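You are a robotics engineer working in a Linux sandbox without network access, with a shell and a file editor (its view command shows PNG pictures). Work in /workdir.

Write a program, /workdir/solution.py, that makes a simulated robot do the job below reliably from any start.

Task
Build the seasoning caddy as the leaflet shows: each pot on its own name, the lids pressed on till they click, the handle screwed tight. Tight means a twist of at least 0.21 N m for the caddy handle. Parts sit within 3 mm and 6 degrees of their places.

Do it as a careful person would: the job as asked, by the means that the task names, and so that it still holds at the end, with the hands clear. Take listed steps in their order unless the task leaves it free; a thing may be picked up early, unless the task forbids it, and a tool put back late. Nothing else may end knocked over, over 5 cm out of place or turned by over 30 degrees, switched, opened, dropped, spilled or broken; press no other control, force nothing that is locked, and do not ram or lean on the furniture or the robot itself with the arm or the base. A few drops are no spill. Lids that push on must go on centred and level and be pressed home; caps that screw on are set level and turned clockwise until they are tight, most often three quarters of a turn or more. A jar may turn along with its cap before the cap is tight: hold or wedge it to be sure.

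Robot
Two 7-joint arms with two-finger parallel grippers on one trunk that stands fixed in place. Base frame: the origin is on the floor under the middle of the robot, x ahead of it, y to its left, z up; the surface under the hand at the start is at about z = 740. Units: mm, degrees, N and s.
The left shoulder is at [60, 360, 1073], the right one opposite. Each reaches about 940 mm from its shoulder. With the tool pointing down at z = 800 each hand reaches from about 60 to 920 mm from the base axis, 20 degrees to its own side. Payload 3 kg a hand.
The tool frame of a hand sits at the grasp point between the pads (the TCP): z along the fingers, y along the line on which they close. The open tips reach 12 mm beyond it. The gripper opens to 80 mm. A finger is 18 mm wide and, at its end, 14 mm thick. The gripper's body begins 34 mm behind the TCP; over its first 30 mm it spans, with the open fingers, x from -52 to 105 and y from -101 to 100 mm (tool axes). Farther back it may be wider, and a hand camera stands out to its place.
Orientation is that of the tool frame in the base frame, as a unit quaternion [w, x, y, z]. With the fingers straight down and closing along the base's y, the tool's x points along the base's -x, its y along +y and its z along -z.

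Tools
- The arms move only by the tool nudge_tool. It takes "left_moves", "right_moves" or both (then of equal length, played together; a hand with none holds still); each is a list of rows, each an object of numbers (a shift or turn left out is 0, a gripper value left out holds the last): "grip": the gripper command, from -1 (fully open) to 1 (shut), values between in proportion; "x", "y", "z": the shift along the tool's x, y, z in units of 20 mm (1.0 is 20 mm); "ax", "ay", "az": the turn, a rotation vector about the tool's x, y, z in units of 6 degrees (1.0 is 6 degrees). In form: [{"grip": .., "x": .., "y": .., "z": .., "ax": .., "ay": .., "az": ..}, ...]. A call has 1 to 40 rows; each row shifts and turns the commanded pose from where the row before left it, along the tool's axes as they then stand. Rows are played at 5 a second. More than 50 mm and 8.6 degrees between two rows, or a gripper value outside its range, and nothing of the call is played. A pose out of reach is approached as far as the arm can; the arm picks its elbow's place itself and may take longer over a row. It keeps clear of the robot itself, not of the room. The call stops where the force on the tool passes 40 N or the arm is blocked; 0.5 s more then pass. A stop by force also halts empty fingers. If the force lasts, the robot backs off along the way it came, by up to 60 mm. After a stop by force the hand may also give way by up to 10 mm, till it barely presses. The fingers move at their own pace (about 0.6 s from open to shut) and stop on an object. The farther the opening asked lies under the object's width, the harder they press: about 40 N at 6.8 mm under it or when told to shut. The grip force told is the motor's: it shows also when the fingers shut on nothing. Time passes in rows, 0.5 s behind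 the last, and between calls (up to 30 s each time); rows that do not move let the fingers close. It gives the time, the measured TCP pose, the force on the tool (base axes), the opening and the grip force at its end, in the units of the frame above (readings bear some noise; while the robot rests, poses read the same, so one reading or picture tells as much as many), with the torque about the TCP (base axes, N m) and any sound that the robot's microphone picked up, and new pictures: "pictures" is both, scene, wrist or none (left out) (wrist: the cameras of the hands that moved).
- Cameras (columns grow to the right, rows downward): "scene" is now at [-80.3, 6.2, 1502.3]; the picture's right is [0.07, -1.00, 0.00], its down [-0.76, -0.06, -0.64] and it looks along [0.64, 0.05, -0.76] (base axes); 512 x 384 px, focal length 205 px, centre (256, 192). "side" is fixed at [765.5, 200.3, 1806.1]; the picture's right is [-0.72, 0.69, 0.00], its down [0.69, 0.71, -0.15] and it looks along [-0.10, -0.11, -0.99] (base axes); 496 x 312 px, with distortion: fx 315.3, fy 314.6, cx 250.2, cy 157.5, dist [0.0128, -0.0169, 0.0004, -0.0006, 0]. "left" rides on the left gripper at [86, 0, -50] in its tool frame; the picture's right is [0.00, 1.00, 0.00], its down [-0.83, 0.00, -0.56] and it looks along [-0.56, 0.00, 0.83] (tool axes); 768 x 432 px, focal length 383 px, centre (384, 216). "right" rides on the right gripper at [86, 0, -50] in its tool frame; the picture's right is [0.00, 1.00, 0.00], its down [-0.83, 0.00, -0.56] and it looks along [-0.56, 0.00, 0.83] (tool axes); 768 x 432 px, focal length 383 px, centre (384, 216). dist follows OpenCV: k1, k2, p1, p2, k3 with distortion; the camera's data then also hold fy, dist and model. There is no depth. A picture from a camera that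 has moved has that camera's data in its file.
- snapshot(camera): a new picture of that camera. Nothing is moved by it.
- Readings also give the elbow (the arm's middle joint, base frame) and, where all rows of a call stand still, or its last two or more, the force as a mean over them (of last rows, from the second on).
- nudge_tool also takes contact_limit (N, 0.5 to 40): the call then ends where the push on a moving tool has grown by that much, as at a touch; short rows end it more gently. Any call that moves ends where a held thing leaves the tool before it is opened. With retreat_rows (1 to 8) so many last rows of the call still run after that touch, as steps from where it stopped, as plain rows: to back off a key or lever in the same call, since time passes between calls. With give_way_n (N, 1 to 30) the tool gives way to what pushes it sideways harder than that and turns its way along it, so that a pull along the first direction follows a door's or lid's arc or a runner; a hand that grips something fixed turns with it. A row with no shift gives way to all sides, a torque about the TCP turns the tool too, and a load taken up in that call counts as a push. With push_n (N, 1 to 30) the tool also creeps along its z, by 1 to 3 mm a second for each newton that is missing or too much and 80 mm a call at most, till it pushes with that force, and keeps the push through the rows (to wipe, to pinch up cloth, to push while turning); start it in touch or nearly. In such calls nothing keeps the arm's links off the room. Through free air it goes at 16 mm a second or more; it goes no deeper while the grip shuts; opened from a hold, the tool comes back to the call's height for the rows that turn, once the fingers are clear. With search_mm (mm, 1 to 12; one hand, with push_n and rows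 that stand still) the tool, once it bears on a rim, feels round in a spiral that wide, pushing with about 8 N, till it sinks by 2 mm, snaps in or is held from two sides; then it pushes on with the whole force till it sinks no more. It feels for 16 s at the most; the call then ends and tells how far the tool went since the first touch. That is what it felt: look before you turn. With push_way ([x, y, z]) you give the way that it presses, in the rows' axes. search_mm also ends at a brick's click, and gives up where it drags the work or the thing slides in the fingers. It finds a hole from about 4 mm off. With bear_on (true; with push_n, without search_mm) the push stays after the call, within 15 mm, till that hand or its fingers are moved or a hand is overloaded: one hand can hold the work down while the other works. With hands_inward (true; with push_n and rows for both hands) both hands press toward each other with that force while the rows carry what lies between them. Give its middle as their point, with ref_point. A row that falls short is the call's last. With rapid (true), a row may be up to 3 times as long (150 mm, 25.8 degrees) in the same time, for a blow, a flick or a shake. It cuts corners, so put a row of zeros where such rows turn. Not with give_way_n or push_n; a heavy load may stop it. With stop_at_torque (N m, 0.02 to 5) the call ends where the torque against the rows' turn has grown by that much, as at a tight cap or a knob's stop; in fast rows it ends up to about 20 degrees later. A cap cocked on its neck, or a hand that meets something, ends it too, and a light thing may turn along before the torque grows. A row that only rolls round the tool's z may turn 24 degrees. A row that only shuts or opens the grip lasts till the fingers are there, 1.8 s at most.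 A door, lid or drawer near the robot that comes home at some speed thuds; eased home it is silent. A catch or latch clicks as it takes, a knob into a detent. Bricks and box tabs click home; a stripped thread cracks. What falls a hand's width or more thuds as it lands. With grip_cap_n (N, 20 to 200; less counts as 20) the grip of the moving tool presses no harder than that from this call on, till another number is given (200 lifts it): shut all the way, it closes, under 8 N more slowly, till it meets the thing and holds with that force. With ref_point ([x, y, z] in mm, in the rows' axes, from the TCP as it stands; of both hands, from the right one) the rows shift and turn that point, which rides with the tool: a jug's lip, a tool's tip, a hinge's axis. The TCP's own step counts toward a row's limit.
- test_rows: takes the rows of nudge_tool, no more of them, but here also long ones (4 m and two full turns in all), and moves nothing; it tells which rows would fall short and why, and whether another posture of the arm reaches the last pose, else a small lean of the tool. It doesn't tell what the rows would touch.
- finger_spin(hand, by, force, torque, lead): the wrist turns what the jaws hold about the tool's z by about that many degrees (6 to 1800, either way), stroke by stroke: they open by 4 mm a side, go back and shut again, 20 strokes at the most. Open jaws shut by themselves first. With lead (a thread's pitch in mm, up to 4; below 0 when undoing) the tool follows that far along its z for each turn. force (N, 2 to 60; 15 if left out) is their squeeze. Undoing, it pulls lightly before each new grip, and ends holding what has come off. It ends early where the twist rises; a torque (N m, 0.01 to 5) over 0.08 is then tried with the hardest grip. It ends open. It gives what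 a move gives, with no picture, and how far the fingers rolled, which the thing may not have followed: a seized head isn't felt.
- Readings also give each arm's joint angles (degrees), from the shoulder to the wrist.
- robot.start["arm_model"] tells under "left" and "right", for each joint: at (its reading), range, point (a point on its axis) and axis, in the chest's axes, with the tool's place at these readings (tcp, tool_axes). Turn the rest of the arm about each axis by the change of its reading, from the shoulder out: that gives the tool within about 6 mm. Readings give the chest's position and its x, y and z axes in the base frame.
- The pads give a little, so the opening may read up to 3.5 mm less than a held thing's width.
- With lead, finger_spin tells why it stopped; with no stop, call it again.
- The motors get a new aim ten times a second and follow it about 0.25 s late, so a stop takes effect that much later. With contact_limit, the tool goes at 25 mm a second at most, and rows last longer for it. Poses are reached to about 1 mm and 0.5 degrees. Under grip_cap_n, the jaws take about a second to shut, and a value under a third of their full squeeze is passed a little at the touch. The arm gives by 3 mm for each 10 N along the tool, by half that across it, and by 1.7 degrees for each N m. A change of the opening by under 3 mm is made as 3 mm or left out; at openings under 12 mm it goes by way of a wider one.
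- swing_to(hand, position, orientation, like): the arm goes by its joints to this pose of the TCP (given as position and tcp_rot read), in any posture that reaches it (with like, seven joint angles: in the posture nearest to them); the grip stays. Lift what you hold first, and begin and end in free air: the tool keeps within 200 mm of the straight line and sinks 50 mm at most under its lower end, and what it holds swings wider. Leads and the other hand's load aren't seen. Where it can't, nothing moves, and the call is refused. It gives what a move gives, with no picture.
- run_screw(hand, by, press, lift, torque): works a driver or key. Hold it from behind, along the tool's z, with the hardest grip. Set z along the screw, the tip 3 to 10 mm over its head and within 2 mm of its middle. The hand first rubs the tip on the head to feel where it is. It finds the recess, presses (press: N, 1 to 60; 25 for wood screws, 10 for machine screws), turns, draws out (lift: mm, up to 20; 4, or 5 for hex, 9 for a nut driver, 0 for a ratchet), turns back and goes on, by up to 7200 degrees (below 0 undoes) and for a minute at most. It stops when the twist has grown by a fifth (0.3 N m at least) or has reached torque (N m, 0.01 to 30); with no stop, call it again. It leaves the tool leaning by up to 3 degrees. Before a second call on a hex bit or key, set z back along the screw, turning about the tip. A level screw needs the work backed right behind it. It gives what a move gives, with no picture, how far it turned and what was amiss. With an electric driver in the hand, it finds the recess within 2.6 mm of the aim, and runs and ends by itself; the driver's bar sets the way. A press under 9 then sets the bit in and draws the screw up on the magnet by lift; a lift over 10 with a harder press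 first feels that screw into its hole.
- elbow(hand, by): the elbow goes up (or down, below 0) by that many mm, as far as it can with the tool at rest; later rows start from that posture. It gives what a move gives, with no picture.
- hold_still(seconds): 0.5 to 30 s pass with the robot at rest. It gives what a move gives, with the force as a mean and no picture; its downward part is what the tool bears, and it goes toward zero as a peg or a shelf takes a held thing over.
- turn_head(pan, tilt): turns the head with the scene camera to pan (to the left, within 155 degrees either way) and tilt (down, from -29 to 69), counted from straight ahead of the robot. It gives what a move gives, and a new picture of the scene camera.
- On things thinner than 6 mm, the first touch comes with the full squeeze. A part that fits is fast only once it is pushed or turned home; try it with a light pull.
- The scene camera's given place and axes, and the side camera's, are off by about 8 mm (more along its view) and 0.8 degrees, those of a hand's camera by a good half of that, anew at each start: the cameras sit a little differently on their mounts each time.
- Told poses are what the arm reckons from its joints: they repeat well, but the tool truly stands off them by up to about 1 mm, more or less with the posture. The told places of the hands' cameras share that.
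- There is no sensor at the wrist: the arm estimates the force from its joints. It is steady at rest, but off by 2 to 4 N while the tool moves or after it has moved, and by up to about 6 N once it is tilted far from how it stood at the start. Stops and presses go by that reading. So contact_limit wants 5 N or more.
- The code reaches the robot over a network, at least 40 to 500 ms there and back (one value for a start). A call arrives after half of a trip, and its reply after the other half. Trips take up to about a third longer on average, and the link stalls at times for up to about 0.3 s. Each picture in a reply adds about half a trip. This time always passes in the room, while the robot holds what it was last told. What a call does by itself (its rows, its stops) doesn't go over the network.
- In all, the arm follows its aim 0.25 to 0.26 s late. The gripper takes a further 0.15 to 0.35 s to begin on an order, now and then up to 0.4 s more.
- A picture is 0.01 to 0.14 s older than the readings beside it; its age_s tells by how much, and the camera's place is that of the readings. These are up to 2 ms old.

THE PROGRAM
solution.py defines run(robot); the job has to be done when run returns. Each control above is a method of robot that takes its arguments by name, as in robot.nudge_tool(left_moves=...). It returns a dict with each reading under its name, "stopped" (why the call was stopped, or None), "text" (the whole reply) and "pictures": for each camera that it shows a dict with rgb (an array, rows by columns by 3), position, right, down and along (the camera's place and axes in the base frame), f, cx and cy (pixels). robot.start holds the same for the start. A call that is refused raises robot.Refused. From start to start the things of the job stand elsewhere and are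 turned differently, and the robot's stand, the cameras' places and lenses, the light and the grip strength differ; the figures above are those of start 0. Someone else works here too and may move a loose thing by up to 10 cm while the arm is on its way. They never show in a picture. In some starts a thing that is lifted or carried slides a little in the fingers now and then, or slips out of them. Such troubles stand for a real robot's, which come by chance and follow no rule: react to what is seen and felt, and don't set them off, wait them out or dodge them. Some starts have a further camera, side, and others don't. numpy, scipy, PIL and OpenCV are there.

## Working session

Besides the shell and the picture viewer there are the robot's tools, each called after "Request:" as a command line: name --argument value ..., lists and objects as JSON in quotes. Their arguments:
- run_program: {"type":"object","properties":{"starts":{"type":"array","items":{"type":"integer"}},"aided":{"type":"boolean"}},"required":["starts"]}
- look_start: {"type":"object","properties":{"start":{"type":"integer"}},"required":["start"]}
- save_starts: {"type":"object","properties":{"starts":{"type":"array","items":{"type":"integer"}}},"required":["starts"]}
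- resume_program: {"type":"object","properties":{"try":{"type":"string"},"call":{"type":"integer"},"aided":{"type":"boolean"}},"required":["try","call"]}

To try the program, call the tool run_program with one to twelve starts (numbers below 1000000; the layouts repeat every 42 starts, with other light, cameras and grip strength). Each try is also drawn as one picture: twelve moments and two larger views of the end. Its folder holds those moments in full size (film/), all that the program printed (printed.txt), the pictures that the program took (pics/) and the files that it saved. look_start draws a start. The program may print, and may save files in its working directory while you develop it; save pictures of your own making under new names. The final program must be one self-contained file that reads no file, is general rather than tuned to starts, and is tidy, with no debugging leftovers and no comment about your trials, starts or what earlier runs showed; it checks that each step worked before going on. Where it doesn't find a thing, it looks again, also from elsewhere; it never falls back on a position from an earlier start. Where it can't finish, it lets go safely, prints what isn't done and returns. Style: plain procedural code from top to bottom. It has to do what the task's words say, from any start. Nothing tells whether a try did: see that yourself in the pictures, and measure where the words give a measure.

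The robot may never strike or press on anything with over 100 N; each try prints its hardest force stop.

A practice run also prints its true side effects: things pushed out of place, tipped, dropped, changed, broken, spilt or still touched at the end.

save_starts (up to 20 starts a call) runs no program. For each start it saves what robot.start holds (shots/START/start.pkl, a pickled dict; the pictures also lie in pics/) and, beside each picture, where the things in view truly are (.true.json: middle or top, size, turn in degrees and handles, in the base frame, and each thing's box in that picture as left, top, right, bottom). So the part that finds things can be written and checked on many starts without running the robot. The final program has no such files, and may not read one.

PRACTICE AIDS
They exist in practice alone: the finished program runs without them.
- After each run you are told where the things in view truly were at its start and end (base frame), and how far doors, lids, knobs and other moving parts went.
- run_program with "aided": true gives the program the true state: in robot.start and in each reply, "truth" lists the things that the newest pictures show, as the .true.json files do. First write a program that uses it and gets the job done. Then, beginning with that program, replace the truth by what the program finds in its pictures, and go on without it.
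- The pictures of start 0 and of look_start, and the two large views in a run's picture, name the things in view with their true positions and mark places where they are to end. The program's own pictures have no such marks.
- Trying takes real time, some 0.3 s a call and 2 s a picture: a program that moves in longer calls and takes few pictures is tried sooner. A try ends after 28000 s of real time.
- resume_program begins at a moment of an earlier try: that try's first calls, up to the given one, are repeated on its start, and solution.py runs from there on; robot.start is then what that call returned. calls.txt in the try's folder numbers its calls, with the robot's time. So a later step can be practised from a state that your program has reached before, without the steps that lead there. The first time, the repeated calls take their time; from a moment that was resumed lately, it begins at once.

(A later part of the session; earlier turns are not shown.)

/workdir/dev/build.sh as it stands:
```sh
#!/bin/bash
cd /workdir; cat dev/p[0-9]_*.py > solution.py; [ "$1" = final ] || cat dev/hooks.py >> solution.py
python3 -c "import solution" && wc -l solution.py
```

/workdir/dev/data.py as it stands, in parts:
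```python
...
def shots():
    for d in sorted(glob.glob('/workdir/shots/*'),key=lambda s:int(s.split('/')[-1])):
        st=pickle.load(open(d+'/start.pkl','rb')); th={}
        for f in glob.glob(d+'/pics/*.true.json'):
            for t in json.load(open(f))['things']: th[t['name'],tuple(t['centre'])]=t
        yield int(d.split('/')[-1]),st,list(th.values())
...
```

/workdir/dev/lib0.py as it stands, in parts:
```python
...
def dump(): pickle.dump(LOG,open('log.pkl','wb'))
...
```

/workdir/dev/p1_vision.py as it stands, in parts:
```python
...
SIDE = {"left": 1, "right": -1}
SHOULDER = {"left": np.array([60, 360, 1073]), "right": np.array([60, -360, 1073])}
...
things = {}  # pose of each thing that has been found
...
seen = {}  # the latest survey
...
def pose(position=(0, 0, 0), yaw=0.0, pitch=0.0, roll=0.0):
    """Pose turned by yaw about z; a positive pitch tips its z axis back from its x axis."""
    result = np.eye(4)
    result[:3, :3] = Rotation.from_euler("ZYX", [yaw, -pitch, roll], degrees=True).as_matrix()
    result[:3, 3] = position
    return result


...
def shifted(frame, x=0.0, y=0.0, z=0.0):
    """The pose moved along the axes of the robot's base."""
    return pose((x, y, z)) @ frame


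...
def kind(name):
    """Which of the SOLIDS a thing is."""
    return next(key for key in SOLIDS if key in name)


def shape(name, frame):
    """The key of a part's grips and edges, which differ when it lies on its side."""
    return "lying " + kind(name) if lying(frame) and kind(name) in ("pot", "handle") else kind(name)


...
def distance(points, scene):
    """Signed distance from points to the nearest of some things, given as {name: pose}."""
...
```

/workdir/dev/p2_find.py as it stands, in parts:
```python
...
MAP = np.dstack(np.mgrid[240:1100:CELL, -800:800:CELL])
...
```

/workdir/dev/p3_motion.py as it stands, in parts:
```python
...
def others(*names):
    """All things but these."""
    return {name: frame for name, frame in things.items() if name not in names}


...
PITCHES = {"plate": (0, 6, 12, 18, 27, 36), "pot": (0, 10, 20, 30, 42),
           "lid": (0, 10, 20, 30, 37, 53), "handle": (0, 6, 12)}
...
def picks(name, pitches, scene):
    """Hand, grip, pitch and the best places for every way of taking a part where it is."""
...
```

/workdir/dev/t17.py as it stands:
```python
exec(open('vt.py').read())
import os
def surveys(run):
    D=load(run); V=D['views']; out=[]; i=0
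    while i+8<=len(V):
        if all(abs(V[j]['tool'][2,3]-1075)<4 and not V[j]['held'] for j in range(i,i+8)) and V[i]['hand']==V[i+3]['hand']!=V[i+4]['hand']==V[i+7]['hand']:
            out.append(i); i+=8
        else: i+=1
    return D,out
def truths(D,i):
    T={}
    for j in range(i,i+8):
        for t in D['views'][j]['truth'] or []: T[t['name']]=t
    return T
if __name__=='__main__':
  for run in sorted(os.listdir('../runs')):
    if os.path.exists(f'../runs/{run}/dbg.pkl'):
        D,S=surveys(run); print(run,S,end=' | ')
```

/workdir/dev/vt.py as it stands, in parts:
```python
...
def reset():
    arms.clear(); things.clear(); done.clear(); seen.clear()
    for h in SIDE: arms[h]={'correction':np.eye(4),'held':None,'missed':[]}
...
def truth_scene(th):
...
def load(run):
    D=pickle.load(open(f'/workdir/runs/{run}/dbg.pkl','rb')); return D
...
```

```bash
cd /workdir/dev; cat > t26.py <<'EOF'
exec(open('t17.py').read().split("if __name__")[0])
from multiprocessing import Pool
def scene_of(th):
    S=truth_scene(th)
    for t in th:
        if 'leaflet' in t['name']: S['leaflet']=pose((t['centre'][0]-96,t['centre'][1],740),t['yaw']+90)@pose(pitch=-27)
    if 'leaflet' not in S: S['leaflet']=pose((855,S['base'][1,3]-20,740))@pose(pitch=-27)
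    return S
def job(a):
    n,th=a; rng=np.random.default_rng(n); reset(); S=scene_of(th); things.update(S)
    seen['layers']={('wood',12):np.zeros(MAP.shape[:2],np.float32)}
    out=[]
    for name in list(S):
        if kind(name) not in('pot','lid'): continue
        src=S[name]; tot=bad=0; B=[]
        far=min(np.linalg.norm(src[:2,3]-SHOULDER[h][:2]) for h in SIDE)
        if src[0,3]<720 and far<720: out.append((n,name,1,0,[])); continue
        for k in range(24):
            r=rng.uniform(55,100); a=k*15+rng.uniform(0,15); f=shifted(src,r*np.cos(np.radians(a)),r*np.sin(np.radians(a)))
            if distance(f[None,:3,3]+(0,0,6),others(name)).min()<35 or f[0,3]>1020: continue
            if f[0,3]>things['leaflet'][0,3]-35 and abs(f[1,3]-things['leaflet'][1,3])<245: continue
            things[name]=f; tot+=1
            sc={k:v for k,v in things.items() if kind(k) in('leaflet','base')}
            if next(picks(name,PITCHES[kind(name)],sc),None) is None:
                bad+=1; B.append((*f[:2,3].round(),round(min(np.linalg.norm(f[:2,3]-SHOULDER[h][:2]) for h in SIDE)),round(abs(f[1,3]-things['leaflet'][1,3])-214),round(things['leaflet'][0,3]-f[0,3])))
        things[name]=src; out.append((n,name,tot,bad,B))
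    return out
if __name__=='__main__':
    L={}
    for n,st,th in shots():
        if n<42: L[n]=th
    R=sum(Pool(6).map(job,L.items()),[])
    pickle.dump(R,open('t26.pkl','wb'))
    for k in('pot','lid'):
        r=[x for x in R if k in x[1]]; print(k,len(r),np.mean([x[3]/max(1,x[2]) for x in r]))
        for x in r:
            if x[3]: print('  ',x[0],x[1],x[3],x[2],' '.join('%d/%d/%d'%b[2:] for b in x[4][:7]))
EOF
time python3 t26.py
```

```text
pot 168 0.010883246319122615
   14 chilli pot 6 19 930/107/-134 914/139/-119 877/45/-76 893/64/-95 917/61/-118 923/91/-126
   16 sugar pot 1 24 912/129/-114
   18 chilli pot 10 24 948/173/-153 941/178/-146 953/220/-158 926/227/-131 912/226/-117 909/103/-108 911/107/-112
   19 chilli pot 1 15 884/40/-88
   26 chilli pot 5 20 922/119/-123 914/171/-118 888/37/-77 911/84/-108 935/107/-136
   30 peanut pot 1 17 889/44/-80
   33 chilli pot 4 17 917/143/-115 876/47/-81 895/84/-98 908/105/-109
   36 sugar pot 1 23 908/70/-109
   41 sugar pot 8 20 956/118/-160 913/126/-118 935/152/-140 905/161/-110 905/40/-103 943/46/-142 951/63/-151
lid 168 0.024418472225720123
   6 lid 4 4 13 926/111/-130 935/102/-140 925/79/-130 957/47/-161
   9 lid 3 3 24 912/97/-116 891/94/-96 896/61/-101
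   10 lid 4 6 24 920/138/-117 899/112/-93 921/74/-108 901/63/-85 904/189/-107 901/151/-100
   13 lid 3 7 17 961/77/-165 947/58/-149 929/41/-130 913/135/-118 951/141/-156 934/114/-139 931/97/-136
   15 lid 4 7 16 936/54/-141 942/40/-147 908/149/-108 941/134/-142 950/118/-153 926/93/-130 940/79/-144
   16 lid 4 5 15 899/79/-104 925/60/-129 915/153/-118 919/117/-124 926/111/-131
   21 lid 3 4 14 897/37/-77 900/108/-94 913/65/-100 920/57/-105
   23 lid 4 1 12 891/45/-88
   27 lid 4 4 14 953/55/-146 913/104/-112 932/88/-129 921/77/-117
   28 lid 3 10 21 955/129/-158 953/86/-153 930/72/-128 914/81/-113 892/56/-88 885/65/-82 925/223/-130
   33 lid 4 6 16 930/63/-113 931/49/-110 902/127/-96 924/103/-114 925/86/-112 946/76/-131
   35 lid 4 2 12 881/78/-83 889/40/-86
   38 lid 1 1 24 899/224/-92
   39 lid 4 2 8 875/51/-76 907/51/-108
   40 lid 4 6 22 946/99/-139 906/87/-96 911/64/-97 899/177/-101 926/129/-123 930/111/-124
real	0m21.852s
user	0m40.817s
sys	0m0.232s
```

```bash
cd /workdir; dev/build.sh
```

```text
1648 solution.py
```

Request:
run_program --starts '[1001,1005,1006,1007,2018,2019,2020,2021]' --aided true

```text
start 1001: the program ran to its end; ended at 1036 s after 652 calls; force stops 0; side effects: none; picture: runs/045_start1001/film.png
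truly, at the start (base frame, mm): caddy base middle [696.0, 33.0, 766.0], turned -88.0 degrees; caddy well plate middle [441.0, -142.0, 741.0], turned 114.0 degrees; chilli seasoning pot middle [514.0, 167.0, 775.0], turned 130.0 degrees; sugar seasoning pot middle [676.0, 365.0, 775.0], turned -2.0 degrees; peanut seasoning pot middle [447.0, 310.0, 775.0], turned 179.0 degrees; herb seasoning pot middle [814.0, 400.0, 775.0], turned -164.0 degrees; seasoning pot lid middle [533.0, 39.0, 754.0], turned -117.0 degrees; seasoning pot lid middle [661.0, 191.0, 754.0], turned -141.0 degrees; seasoning pot lid middle [807.0, -384.0, 754.0], turned 12.0 degrees; seasoning pot lid middle [879.0, -206.0, 754.0], turned -127.0 degrees; caddy handle middle [802.0, -233.0, 754.0], turned 3.0 degrees; wooden peg stand middle [620.0, -355.0, 751.0], turned -90.0 degrees; wooden plate rest middle [729.0, -157.0, 747.0], turned -96.0 degrees
truly, at the end (base frame, mm): caddy base middle [694.0, 31.0, 766.0], turned -88.0 degrees; caddy well plate middle [693.0, 31.0, 777.0], turned 92.0 degrees; chilli seasoning pot middle [649.0, 72.0, 782.0], turned 41.0 degrees; sugar seasoning pot middle [652.0, -11.0, 782.0], turned -20.0 degrees; peanut seasoning pot middle [734.0, 75.0, 782.0], turned 118.0 degrees; herb seasoning pot middle [737.0, -9.0, 782.0], turned 164.0 degrees; seasoning pot lid middle [652.0, -11.0, 824.0], turned -127.0 degrees; seasoning pot lid middle [734.0, 75.0, 824.0], turned -122.0 degrees; seasoning pot lid middle [737.0, -9.0, 824.0], turned 38.0 degrees; seasoning pot lid middle [649.0, 72.0, 824.0], turned -176.0 degrees; caddy handle middle [694.0, 31.0, 837.0], turned -107.0 degrees; wooden peg stand middle [620.0, -355.0, 751.0], turned -90.0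 degrees
The caddy is built.
cpu 104 views 89 time 1035.5 done 10 elbow 228 surveys 4 98 slip plate [507. -97. 875.] 98 thud 440 slip lid 2 [661. 194. 787.] twist 0.38 top 896.09

start 1005: the program ran to its end; ended at 780 s after 527 calls; force stops 0; side effects: none; picture: runs/045_start1005/film.png
truly, at the start (base frame, mm): caddy base middle [564.0, 5.0, 766.0], turned -4.0 degrees; caddy well plate middle [618.0, -213.0, 755.0], turned -85.0 degrees; chilli seasoning pot middle [796.0, 316.0, 775.0], turned 141.0 degrees; sugar seasoning pot middle [694.0, 183.0, 775.0], turned 139.0 degrees; peanut seasoning pot middle [793.0, 147.0, 775.0], turned -129.0 degrees; herb seasoning pot middle [659.0, 300.0, 775.0], turned -136.0 degrees; seasoning pot lid middle [524.0, 205.0, 754.0], turned 91.0 degrees; seasoning pot lid middle [498.0, 326.0, 754.0], turned 54.0 degrees; seasoning pot lid middle [750.0, -71.0, 754.0], turned -169.0 degrees; seasoning pot lid middle [899.0, -224.0, 754.0], turned 18.0 degrees; caddy handle middle [722.0, -454.0, 754.0], turned -98.0 degrees; wooden plate rest middle [618.0, -213.0, 747.0], turned -85.0 degrees; wooden peg stand middle [674.0, -400.0, 751.0], turned -67.0 degrees
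truly, at the end (base frame, mm): caddy base middle [564.0, 5.0, 766.0], turned -4.0 degrees; caddy well plate middle [564.0, 5.0, 777.0], turned -94.0 degrees; chilli seasoning pot middle [519.0, -34.0, 782.0], turned 14.0 degrees; sugar seasoning pot middle [603.0, -41.0, 782.0], turned 102.0 degrees; peanut seasoning pot middle [526.0, 49.0, 782.0], turned -147.0 degrees; herb seasoning pot middle [610.0, 44.0, 782.0], turned -146.0 degrees; seasoning pot lid middle [526.0, 49.0, 824.0], turned 76.0 degrees; seasoning pot lid middle [603.0, -41.0, 824.0], turned 23.0 degrees; seasoning pot lid middle [610.0, 44.0, 824.0], turned -156.0 degrees; seasoning pot lid middle [519.0, -34.0, 824.0], turned 119.0 degrees; caddy handle middle [564.0, 5.0, 837.0], turned 143.0 degrees; wooden peg stand middle [674.0, -400.0, 751.0], turned -67.0 degrees; wooden plate rest middle [618.0, -213.0, 747.0], turned -85.0 degrees
The caddy is built.
cpu 57 views 69 time 780.3 done 10 elbow 204 surveys 2 twist 0.30 top 896.78

start 1006: the program ran to its end; ended at 1208 s after 625 calls; force stops 0; side effects: none; picture: runs/045_start1006/film.png
truly, at the start (base frame, mm): caddy base middle [666.0, 127.0, 766.0], turned -86.0 degrees; caddy well plate middle [477.0, -96.0, 754.0], turned 86.0 degrees; chilli seasoning pot middle [749.0, 524.0, 775.0], turned 46.0 degrees; sugar seasoning pot middle [788.0, 336.0, 775.0], turned 0.0 degrees; peanut seasoning pot middle [501.0, 380.0, 775.0], turned -177.0 degrees; herb seasoning pot middle [595.0, 398.0, 775.0], turned 88.0 degrees; seasoning pot lid middle [472.0, 165.0, 754.0], turned 42.0 degrees; seasoning pot lid middle [664.0, 284.0, 754.0], turned -125.0 degrees; seasoning pot lid middle [815.0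, 180.0, 754.0], turned -91.0 degrees; seasoning pot lid middle [895.0, -210.0, 754.0], turned -128.0 degrees; caddy handle middle [759.0, -194.0, 754.0], turned 8.0 degrees; wooden plate rest middle [564.0, -91.0, 747.0], turned -75.0 degrees; wooden peg stand middle [620.0, -255.0, 751.0], turned -90.0 degrees
truly, at the end (base frame, mm): caddy base middle [666.0, 127.0, 766.0], turned -86.0 degrees; caddy well plate middle [666.0, 127.0, 777.0], turned -176.0 degrees; chilli seasoning pot middle [620.0, 166.0, 782.0], turned -2.0 degrees; sugar seasoning pot middle [628.0, 83.0, 782.0], turned 8.0 degrees; peanut seasoning pot middle [706.0, 173.0, 782.0], turned 104.0 degrees; herb seasoning pot middle [711.0, 89.0, 782.0], turned 63.0 degrees; seasoning pot lid middle [706.0, 173.0, 824.0], turned 48.0 degrees; seasoning pot lid middle [620.0, 166.0, 824.0], turned -91.0 degrees; seasoning pot lid middle [711.0, 89.0, 824.0], turned -101.0 degrees; seasoning pot lid middle [628.0, 83.0, 824.0], turned -159.0 degrees; caddy handle middle [666.0, 127.0, 837.0], turned -52.0 degrees; wooden peg stand middle [620.0, -255.0, 751.0], turned -90.0 degrees
The caddy is built.
cpu 138 views 94 time 1207.8 done 10 elbow 134 surveys 5 twist 0.28 top 896.49

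start 1007: the program ran to its end; ended at 1050 s after 625 calls; force stops 0; side effects: none; picture: runs/045_start1007/film.png
truly, at the start (base frame, mm): caddy base middle [712.0, 11.0, 766.0], turned 92.0 degrees; caddy well plate middle [465.0, -224.0, 741.0], turned 100.0 degrees; chilli seasoning pot middle [550.0, 232.0, 775.0], turned 15.0 degrees; sugar seasoning pot middle [919.0, 304.0, 775.0], turned 13.0 degrees; peanut seasoning pot middle [572.0, 122.0, 775.0], turned -7.0 degrees; herb seasoning pot middle [684.0, 371.0, 775.0], turned 82.0 degrees; seasoning pot lid middle [695.0, 271.0, 754.0], turned 21.0 degrees; seasoning pot lid middle [768.0, 178.0, 754.0], turned -38.0 degrees; seasoning pot lid middle [782.0, -192.0, 754.0], turned 32.0 degrees; seasoning pot lid middle [501.0, -78.0, 754.0], turned 168.0 degrees; caddy handle middle [683.0, -456.0, 754.0], turned -35.0 degrees; wooden plate rest middle [630.0, -220.0, 747.0], turned -90.0 degrees; wooden peg stand middle [659.0, -382.0, 751.0], turned -88.0 degrees; caddy leaflet middle [943.0, 17.0, 873.0], turned -89.0 degrees
truly, at the end (base frame, mm): caddy base middle [712.0, 11.0, 766.0], turned 92.0 degrees; caddy well plate middle [713.0, 11.0, 777.0], turned 92.0 degrees; chilli seasoning pot middle [756.0, -29.0, 782.0], turned 27.0 degrees; sugar seasoning pot middle [754.0, 55.0, 782.0], turned -37.0 degrees; peanut seasoning pot middle [673.0, -33.0, 782.0], turned -22.0 degrees; herb seasoning pot middle [669.0, 51.0, 782.0], turned 39.0 degrees; seasoning pot lid middle [673.0, -33.0, 824.0], turned -5.0 degrees; seasoning pot lid middle [754.0, 55.0, 824.0], turned -19.0 degrees; seasoning pot lid middle [756.0, -29.0, 824.0], turned 44.0 degrees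; seasoning pot lid middle [669.0, 51.0, 824.0], turned -175.0 degrees; caddy handle middle [712.0, 11.0, 837.0], turned 73.0 degrees; wooden peg stand middle [659.0, -382.0, 751.0], turned -88.0 degrees; wooden plate rest middle [630.0, -220.0, 747.0], turned -90.0 degrees
The caddy is built.
cpu 93 views 80 time 1050.0 done 10 elbow 194 surveys 3 154 slip chilli pot [590. 182. 898.] 154 thud twist 0.29 top 897.39

start 2018: the program ran to its end; ended at 1001 s after 577 calls; force stops 0; side effects: none; picture: runs/045_start2018/film.png
truly, at the start (base frame, mm): caddy base middle [496.0, 19.0, 766.0], turned -67.0 degrees; caddy well plate middle [760.0, -302.0, 741.0], turned -1.0 degrees; chilli seasoning pot middle [798.0, 272.0, 775.0], turned 67.0 degrees; sugar seasoning pot middle [577.0, 328.0, 775.0], turned -81.0 degrees; peanut seasoning pot middle [590.0, 243.0, 775.0], turned 104.0 degrees; herb seasoning pot middle [689.0, 107.0, 775.0], turned -97.0 degrees; seasoning pot lid middle [779.0, 129.0, 754.0], turned -65.0 degrees; seasoning pot lid middle [461.0, 209.0, 754.0], turned -160.0 degrees; seasoning pot lid middle [733.0, -79.0, 754.0], turned 120.0 degrees; seasoning pot lid middle [711.0, 23.0, 754.0], turned -31.0 degrees; caddy handle middle [674.0, -143.0, 760.0], turned 172.0 degrees; wooden plate rest middle [615.0, -210.0, 747.0], turned -97.0 degrees; wooden peg stand middle [620.0, -355.0, 751.0], turned -90.0 degrees
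truly, at the end (base frame, mm): caddy base middle [496.0, 19.0, 766.0], turned -67.0 degrees; caddy well plate middle [496.0, 19.0, 777.0], turned 23.0 degrees; chilli seasoning pot middle [440.0, 42.0, 782.0], turned 53.0 degrees; sugar seasoning pot middle [473.0, -36.0, 782.0], turned -78.0 degrees; peanut seasoning pot middle [519.0, 75.0, 782.0], turned 101.0 degrees; herb seasoning pot middle [551.0, -3.0, 782.0], turned -112.0 degrees; seasoning pot lid middle [473.0, -37.0, 824.0], turned -30.0 degrees; seasoning pot lid middle [440.0, 42.0, 824.0], turned -180.0 degrees; seasoning pot lid middle [519.0, 75.0, 824.0], turned 142.0 degrees; seasoning pot lid middle [551.0, -3.0, 824.0], turned -41.0 degrees; caddy handle middle [496.0, 19.0, 837.0], turned -58.0 degrees; wooden peg stand middle [620.0, -355.0, 751.0], turned -90.0 degrees; wooden plate rest middle [615.0, -210.0, 747.0], turned -97.0 degrees
The caddy is built.
cpu 98 views 78 time 1001.0 done 10 elbow 243 surveys 3 465 slip lid 4 [780. 130. 853.] twist 0.39 top 895.79

start 2019: the program ran to its end; ended at 1191 s after 617 calls; force stops 0; side effects: none; picture: runs/045_start2019/film.png
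truly, at the start (base frame, mm): caddy base middle [718.0, 4.0, 766.0], turned 124.0 degrees; caddy well plate middle [642.0, -216.0, 755.0], turned -89.0 degrees; chilli seasoning pot middle [737.0, 175.0, 775.0], turned -107.0 degrees; sugar seasoning pot middle [730.0, 274.0, 775.0], turned -107.0 degrees; peanut seasoning pot middle [819.0, 382.0, 775.0], turned 125.0 degrees; herb seasoning pot middle [556.0, 194.0, 775.0], turned -81.0 degrees; seasoning pot lid middle [435.0, 134.0, 754.0], turned -155.0 degrees; seasoning pot lid middle [692.0, 371.0, 754.0], turned 170.0 degrees; seasoning pot lid middle [785.0, -177.0, 754.0], turned 20.0 degrees; seasoning pot lid middle [523.0, -68.0, 754.0], turned -67.0 degrees; caddy handle middle [704.0, -419.0, 759.0], turned 37.0 degrees; wooden plate rest middle [642.0, -216.0, 747.0], turned -89.0 degrees; wooden peg stand middle [683.0, -370.0, 751.0], turned -94.0 degrees; incense stick middle [636.0, 1089.0, 814.0], turned -90.0 degrees
truly, at the end (base frame, mm): caddy base middle [718.0, 2.0, 766.0], turned 124.0 degrees; caddy well plate middle [718.0, 1.0, 777.0], turned -146.0 degrees; chilli seasoning pot middle [776.0, -11.0, 782.0], turned -164.0 degrees; sugar seasoning pot middle [730.0, 60.0, 782.0], turned -140.0 degrees; peanut seasoning pot middle [706.0, -58.0, 782.0], turned 151.0 degrees; herb seasoning pot middle [659.0, 13.0, 782.0], turned -74.0 degrees; seasoning pot lid middle [706.0, -58.0, 824.0], turned 178.0 degrees; seasoning pot lid middle [730.0, 60.0, 824.0], turned 145.0 degrees; seasoning pot lid middle [776.0, -11.0, 824.0], turned 1.0 degrees; seasoning pot lid middle [659.0, 13.0, 824.0], turned -55.0 degrees; caddy handle middle [718.0, 2.0, 837.0], turned 88.0 degrees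; wooden peg stand middle [683.0, -369.0, 751.0], turned -94.0 degrees; wooden plate rest middle [642.0, -215.0, 747.0], turned -88.0 degrees
The caddy is built.
cpu 103 views 94 time 1190.7 done 10 elbow 207 surveys 5 573 slip lid 2 [435. 134. 871.] 637 slip lid 2 [436. 136. 787.] twist 0.40 top 896.18

start 2020: the program ran to its end; ended at 863 s after 556 calls; force stops 0; side effects: none; picture: runs/045_start2020/film.png
truly, at the start (base frame, mm): caddy base middle [656.0, 193.0, 766.0], turned -95.0 degrees; caddy well plate middle [439.0, -111.0, 741.0], turned 0.0 degrees; chilli seasoning pot middle [738.0, 376.0, 775.0], turned 121.0 degrees; sugar seasoning pot middle [791.0, 270.0, 775.0], turned 176.0 degrees; peanut seasoning pot middle [563.0, 32.0, 775.0], turned 69.0 degrees; herb seasoning pot middle [645.0, 552.0, 775.0], turned -143.0 degrees; seasoning pot lid middle [475.0, 146.0, 754.0], turned 167.0 degrees; seasoning pot lid middle [567.0, 349.0, 754.0], turned 75.0 degrees; seasoning pot lid middle [715.0, 10.0, 754.0], turned 177.0 degrees; seasoning pot lid middle [486.0, -274.0, 754.0], turned 77.0 degrees; caddy handle middle [642.0, -340.0, 754.0], turned -93.0 degrees; wooden plate rest middle [630.0, -120.0, 747.0], turned -90.0 degrees; wooden peg stand middle [620.0, -255.0, 751.0], turned -90.0 degrees
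truly, at the end (base frame, mm): caddy base middle [655.0, 193.0, 766.0], turned -95.0 degrees; caddy well plate middle [656.0, 193.0, 777.0], turned -5.0 degrees; chilli seasoning pot middle [616.0, 238.0, 782.0], turned 107.0 degrees; sugar seasoning pot middle [612.0, 155.0, 782.0], turned 42.0 degrees; peanut seasoning pot middle [701.0, 231.0, 782.0], turned 92.0 degrees; herb seasoning pot middle [694.0, 147.0, 782.0], turned 150.0 degrees; seasoning pot lid middle [694.0, 147.0, 824.0], turned 175.0 degrees; seasoning pot lid middle [616.0, 238.0, 824.0], turned 79.0 degrees; seasoning pot lid middle [701.0, 231.0, 824.0], turned -165.0 degrees; seasoning pot lid middle [612.0, 155.0, 824.0], turned 109.0 degrees; caddy handle middle [655.0, 193.0, 837.0], turned -23.0 degrees; wooden peg stand middle [620.0, -255.0, 751.0], turned -90.0 degrees
The caddy is built.
cpu 76 views 76 time 863.4 done 10 elbow 138 surveys 3 310 slip lid 2 [716.   8. 867.] twist 0.41 top 896.17

start 2021: the program ran to its end; ended at 1024 s after 593 calls; force stops 0; side effects: none; picture: runs/045_start2021/film.png
truly, at the start (base frame, mm): caddy base middle [693.0, 103.0, 766.0], turned 99.0 degrees; caddy well plate middle [478.0, 5.0, 741.0], turned 92.0 degrees; chilli seasoning pot middle [588.0, 471.0, 775.0], turned -133.0 degrees; sugar seasoning pot middle [683.0, 334.0, 775.0], turned 60.0 degrees; peanut seasoning pot middle [465.0, 329.0, 775.0], turned 84.0 degrees; herb seasoning pot middle [696.0, 466.0, 775.0], turned 54.0 degrees; seasoning pot lid middle [497.0, 227.0, 754.0], turned -89.0 degrees; seasoning pot lid middle [474.0, 140.0, 754.0], turned -172.0 degrees; seasoning pot lid middle [748.0, -348.0, 754.0], turned -107.0 degrees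; seasoning pot lid middle [753.0, -236.0, 754.0], turned -89.0 degrees; caddy handle middle [560.0, -421.0, 754.0], turned 167.0 degrees; wooden plate rest middle [630.0, -170.0, 747.0], turned -90.0 degrees; wooden peg stand middle [621.0, -340.0, 751.0], turned -113.0 degrees; caddy leaflet middle [910.0, 16.0, 873.0], turned -90.0 degrees
truly, at the end (base frame, mm): caddy base middle [693.0, 100.0, 766.0], turned 99.0 degrees; caddy well plate middle [693.0, 100.0, 777.0], turned 99.0 degrees; chilli seasoning pot middle [741.0, 64.0, 782.0], turned -168.0 degrees; sugar seasoning pot middle [729.0, 146.0, 782.0], turned 1.0 degrees; peanut seasoning pot middle [657.0, 52.0, 782.0], turned 76.0 degrees; herb seasoning pot middle [647.0, 135.0, 782.0], turned 16.0 degrees; seasoning pot lid middle [741.0, 64.0, 824.0], turned -96.0 degrees; seasoning pot lid middle [729.0, 146.0, 824.0], turned -162.0 degrees; seasoning pot lid middle [647.0, 135.0, 824.0], turned -76.0 degrees; seasoning pot lid middle [657.0, 52.0, 824.0], turned -65.0 degrees; caddy handle middle [693.0, 100.0, 837.0], turned -43.0 degrees; wooden peg stand middle [621.0, -340.0, 751.0], turned -113.0 degrees
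The caddy is built.
cpu 79 views 85 time 1024.2 done 10 elbow 194 surveys 4 356 slip herb pot [696. 466. 898.] twist 0.29 top 896.20
```

```bash
cd /workdir; grep -v "nudge_tool$\|swing_to$\|snapshot$" runs/044_start1001/calls.txt | head; python3 - <<'EOF'
import json,glob,cv2,numpy as np
snap=[l.split() for l in open('runs/044_start1001/calls.txt') if 'snapshot' in l]
fs=sorted([f for f in glob.glob('runs/044_start1001/pics/*.json') if '/000_' not in f],key=lambda f:int(f.split('/')[-1].split('_')[0]))
print(len(snap),len(fs))
for s,f in zip(snap,fs):
    d=json.load(open(f))
    if d['position'][2]<1110: print(s[0],s[1],f.split('/')[-1][:-5],*np.round(d['position']).astype(int),end=' | ')
    else: print('.',end='')
EOF
```

```text
120 120
........23 30.0 027_right 531 -65 980 | 27 35.6 032_right 710 -51 954 | 30 39.5 035_right 606 -18 955 | 33 43.5 039_right 620 92 954 | 38 52.6 045_left 519 123 981 | 42 57.4 050_left 642 -35 956 | 44 60.6 053_left 617 74 956 | 46 63.7 055_left 719 117 955 | 51 84.2 062_left 360 -109 917 | ........85 143.6 102_right 352 -95 915 | 94 158.3 112_right 351 -95 828 | 98 164.0 117_right 637 -29 925 | 108 177.4 128_right 636 -30 935 | 114 190.8 135_left 728 398 924 | 122 202.8 145_left 727 398 875 | 126 209.2 149_left 662 33 949 | 136 224.7 160_left 662 36 933 | 141 235.5 166_left 361 324 924 | 149 247.5 175_left 362 324 875 | 153 253.9 179_left 702 159 949 | 163 269.4 190_left 702 160 932 | 168 279.1 196_left 591 367 924 | 176 291.1 204_left 589 367 874 | 180 297.2 209_left 573 16 947 | 190 312.8 220_left 572 16 929 | 196 325.7 226_right 457 102 922 | 205 338.3 236_right 457 101 873 | 209 343.6 240_right 584 128 946 | 219 359.1 251_right 583 127 930 | 224 370.6 257_right 717 -380 888 | 232 382.2 265_right 719 -381 840 | 237 389.6 271_right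 660 -48 946 | 255 412.3 290_right 659 -48 956 | 261 426.6 297_left 602 255 889 | 269 438.1 305_left 601 256 841 | 272 442.0 308_left 655 110 946 | 291 465.9 328_left 654 112 958 | 297 478.1 335_right 466 -16 889 | 305 490.1 343_right 465 -17 840 | 308 493.9 346_right 580 -52 944 | 327 517.7 366_right 580 -55 958 | 332 524.7 371_right 789 -248 857 | 340 536.4 380_right 788 -249 806 | 344 543.3 384_right 559 112 916 | 370 574.5 411_right 556 115 914 | 386 592.8 428_right 555 115 916 | 393 599.9 435_right 556 115 916 | 408 615.6 450_right 556 114 916 | 423 631.8 466_right 557 116 916 | ........454 676.5 498_left 608 140 971 | ........478 711.3 523_right 588 124 967 | 488 724.8 533_right 594 118 926 | 491 729.0 537_right 578 22 957 | 517 760.2 563_right 578 20 958 | 598 859.6 647_right 578 21 958 | 628 895.9 677_right 577 20 959 | 710 996.2 762_right 576 20 959 | 791 1095.1 844_right 577 20 958 | ........904 1243.7 960_left 596 121 981 | 913 1256.0 969_left 596 119 934 | 916 1258.8 972_left 572 114 946 | 935 1282.8 991_left 572 114 957 | ........959 1324.7 1016_right 781 -176 886 | 962 1326.9 1019_right 716 -197 897 | 991 1375.7 1049_left 476 -222 888 | 994 1378.7 1052_left 426 -173 899 | 1019 1422.1 1077_left 452 -91 871 | 1022 1424.4 1080_left 502 -42 880 | 1048 1464.1 1107_right 420 17 967 | 1057 1477.1 1116_right 419 14 917 | 1060 1481.4 1119_right 622 -12 1013 | 1187 1698.1 1249_right 620 -14 1048 | 
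```

View /workdir/runs/044_start1001/film.png

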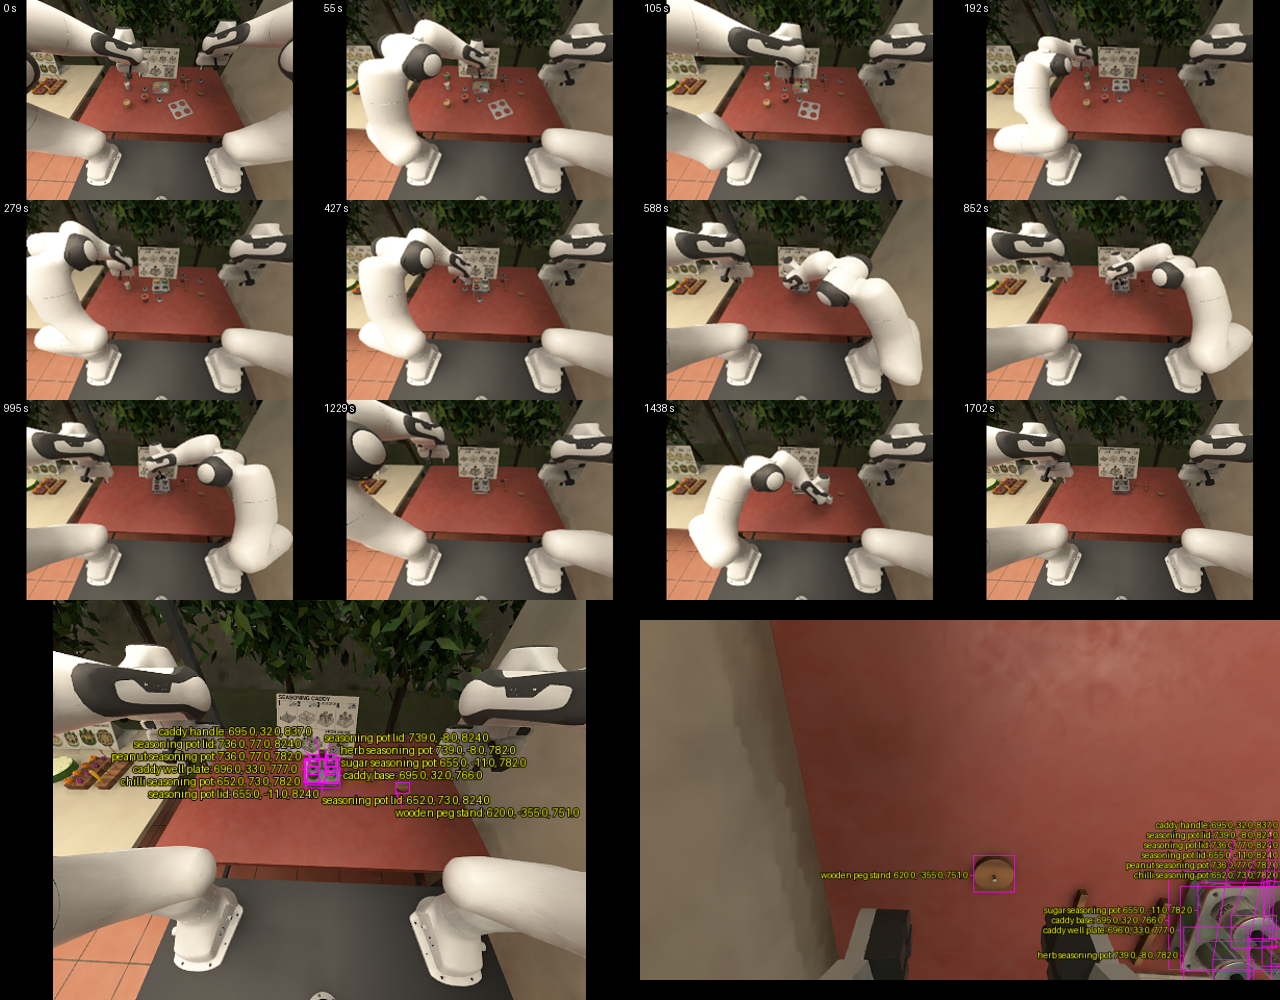

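```bash
cd /workdir; python3 - <<'EOF'
import json,glob,cv2,numpy as np
ims=[]
for n in '380_right 384_right 411_right 466_right 498_left 523_right 533_right 537_right 563_right 844_right 960_left 972_left'.split():
    im=cv2.imread(f'runs/044_start1001/pics/{n}.png')[::-1,::-1][:330,190:580].copy(); cv2.putText(im,n,(5,320),0,.7,(0,255,255),2); ims.append(im)
cv2.imwrite('dev/m.png',np.vstack([np.hstack(ims[i:i+4]) for i in (0,4,8)]))
EOF
sed -n 344,432p runs/044_start1001/calls.txt | awk '{printf "%s:%s%s ",$1,$2,($4=="snapshot"?"*":"")}'
```

```text
344:543.3* 345:544.6 346:545.6 347:546.4 348:547.2 349:550.3 350:551.5 351:552.7 352:553.9 353:555.1 354:556.3 355:557.5 356:558.7 357:559.9 358:561.0 359:562.2 360:563.4 361:564.6 362:565.8 363:567.0 364:568.2 365:569.4 366:570.7 367:571.9 368:573.1 369:574.4 370:574.5* 371:575.8 372:577.0 373:577.8 374:578.6 375:580.9 376:581.7 377:582.5 378:583.3 379:585.7 380:586.5 381:587.3 382:588.1 383:590.7 384:591.9 385:592.7 386:592.8* 387:594.2 388:595.2 389:596.0 390:596.8 391:598.8 392:599.8 393:599.9* 394:601.2 395:602.2 396:603.0 397:603.8 398:605.8 399:606.6 400:607.4 401:608.2 402:610.2 403:611.0 404:611.8 405:612.6 406:614.5 407:615.5 408:615.6* 409:617.0 410:618.0 411:618.9 412:619.7 413:621.8 414:622.6 415:623.4 416:624.2 417:626.1 418:626.9 419:627.7 420:629.9 421:630.9 422:631.7 423:631.8* 424:633.2 425:634.2 426:635.0 427:635.8 428:638.0 429:639.2 430:641.0 431:642.7 432:644.1 
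```

View /workdir/dev/m.png

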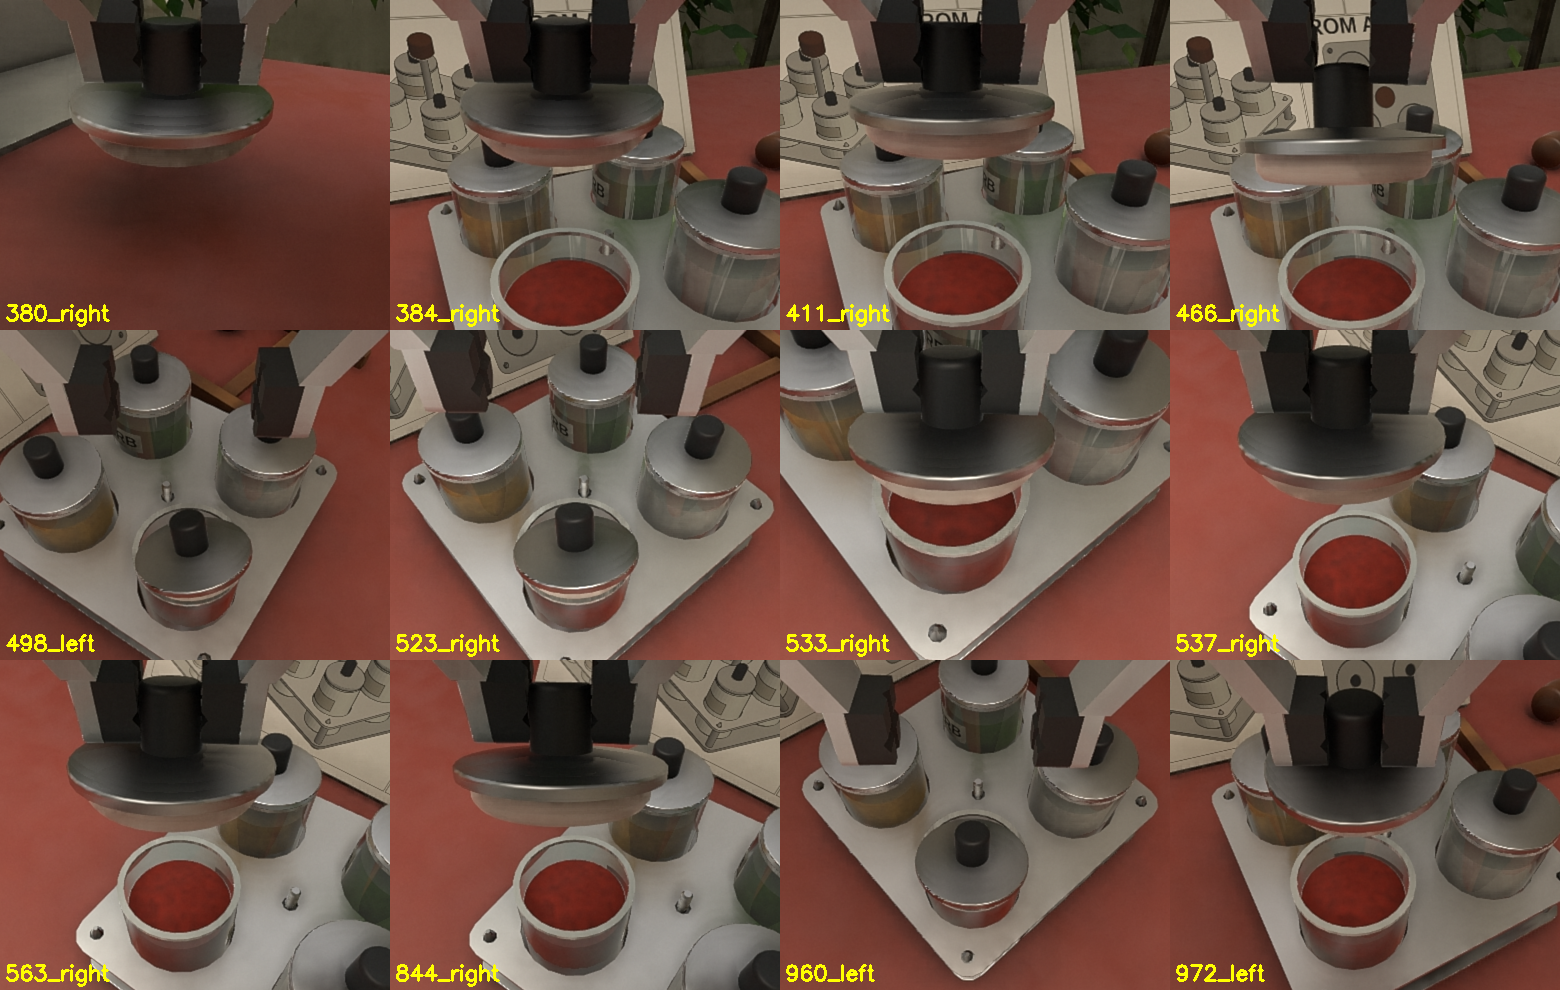

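```bash
cd /workdir; cat > dev/t27.py <<'EOF'
import re,glob,collections
C=collections.defaultdict(collections.Counter)
for f in sorted(glob.glob('/workdir/runs/0[34]*/trace.txt')):
    if int(f.split('/')[-2][:3])<37: continue
    L=open(f).read().split('\n'); way=None
    for i,l in enumerate(L):
        m=re.search(r'> pick (.*?) \(\S+ (\w+) \((.*?)\) (\S+)',l)
        if m: way=m.groups()
        m=re.search(r'> insert (\w+) (.*) \S+$',l)
        if m:
            j=next(k for k in range(i,len(L)) if '< insert' in L[k] or k==len(L)-1); seg=L[i:j+1]
            lows=[float(x.split('=')[-1]) for x in seg if '< lower' in x]; pr=[x.split()[-1][0] for x in seg if '< press_home' in x]
            k=[w for w in('plate','pot','lid','handle') if w in m.group(2)][0]
            C[k,abs(int(way[3]))][len(lows),L[j].split()[-1][0]]+=1
            if 'F' in pr or len(lows)>4 or (lows and 'False' in L[j]): print(f.split('/')[-2],i,way,lows,''.join(pr),L[j].split()[-1])
for k in sorted(C): print(k,dict(sorted(C[k].items())))
EOF
python3 dev/t27.py
```

```text
039_start72 133 ('sugar pot', 'left', '58 54 78 0 0 False', '10') [28.8, 31.4, 29.8, 29.6, 30.0, 31.6, -0.6]  True
042_start149 143 ('peanut pot', 'left', '58 54 78 0 0 False', '10') [29.64, 31.64, 30.44, 29.84, 29.66, 31.66, -0.24]  True
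('handle', 0) {(1, 'T'): 44, (2, 'T'): 2}
('handle', 6) {(1, 'T'): 5}
('lid', 0) {(0, 'F'): 6, (1, 'T'): 177, (2, 'T'): 1}
('lid', 10) {(0, 'F'): 1, (1, 'T'): 24}
('lid', 20) {(1, 'T'): 13}
('plate', 0) {(0, 'F'): 3, (1, 'T'): 47}
('plate', 6) {(1, 'T'): 9}
('plate', 12) {(1, 'T'): 1}
('pot', 0) {(0, 'F'): 5, (1, 'T'): 183, (2, 'T'): 1, (3, 'T'): 6}
('pot', 10) {(0, 'F'): 1, (1, 'T'): 19, (2, 'T'): 1, (3, 'T'): 3, (7, 'T'): 2}
('pot', 20) {(1, 'T'): 10}
('pot', 30) {(1, 'T'): 3}
```

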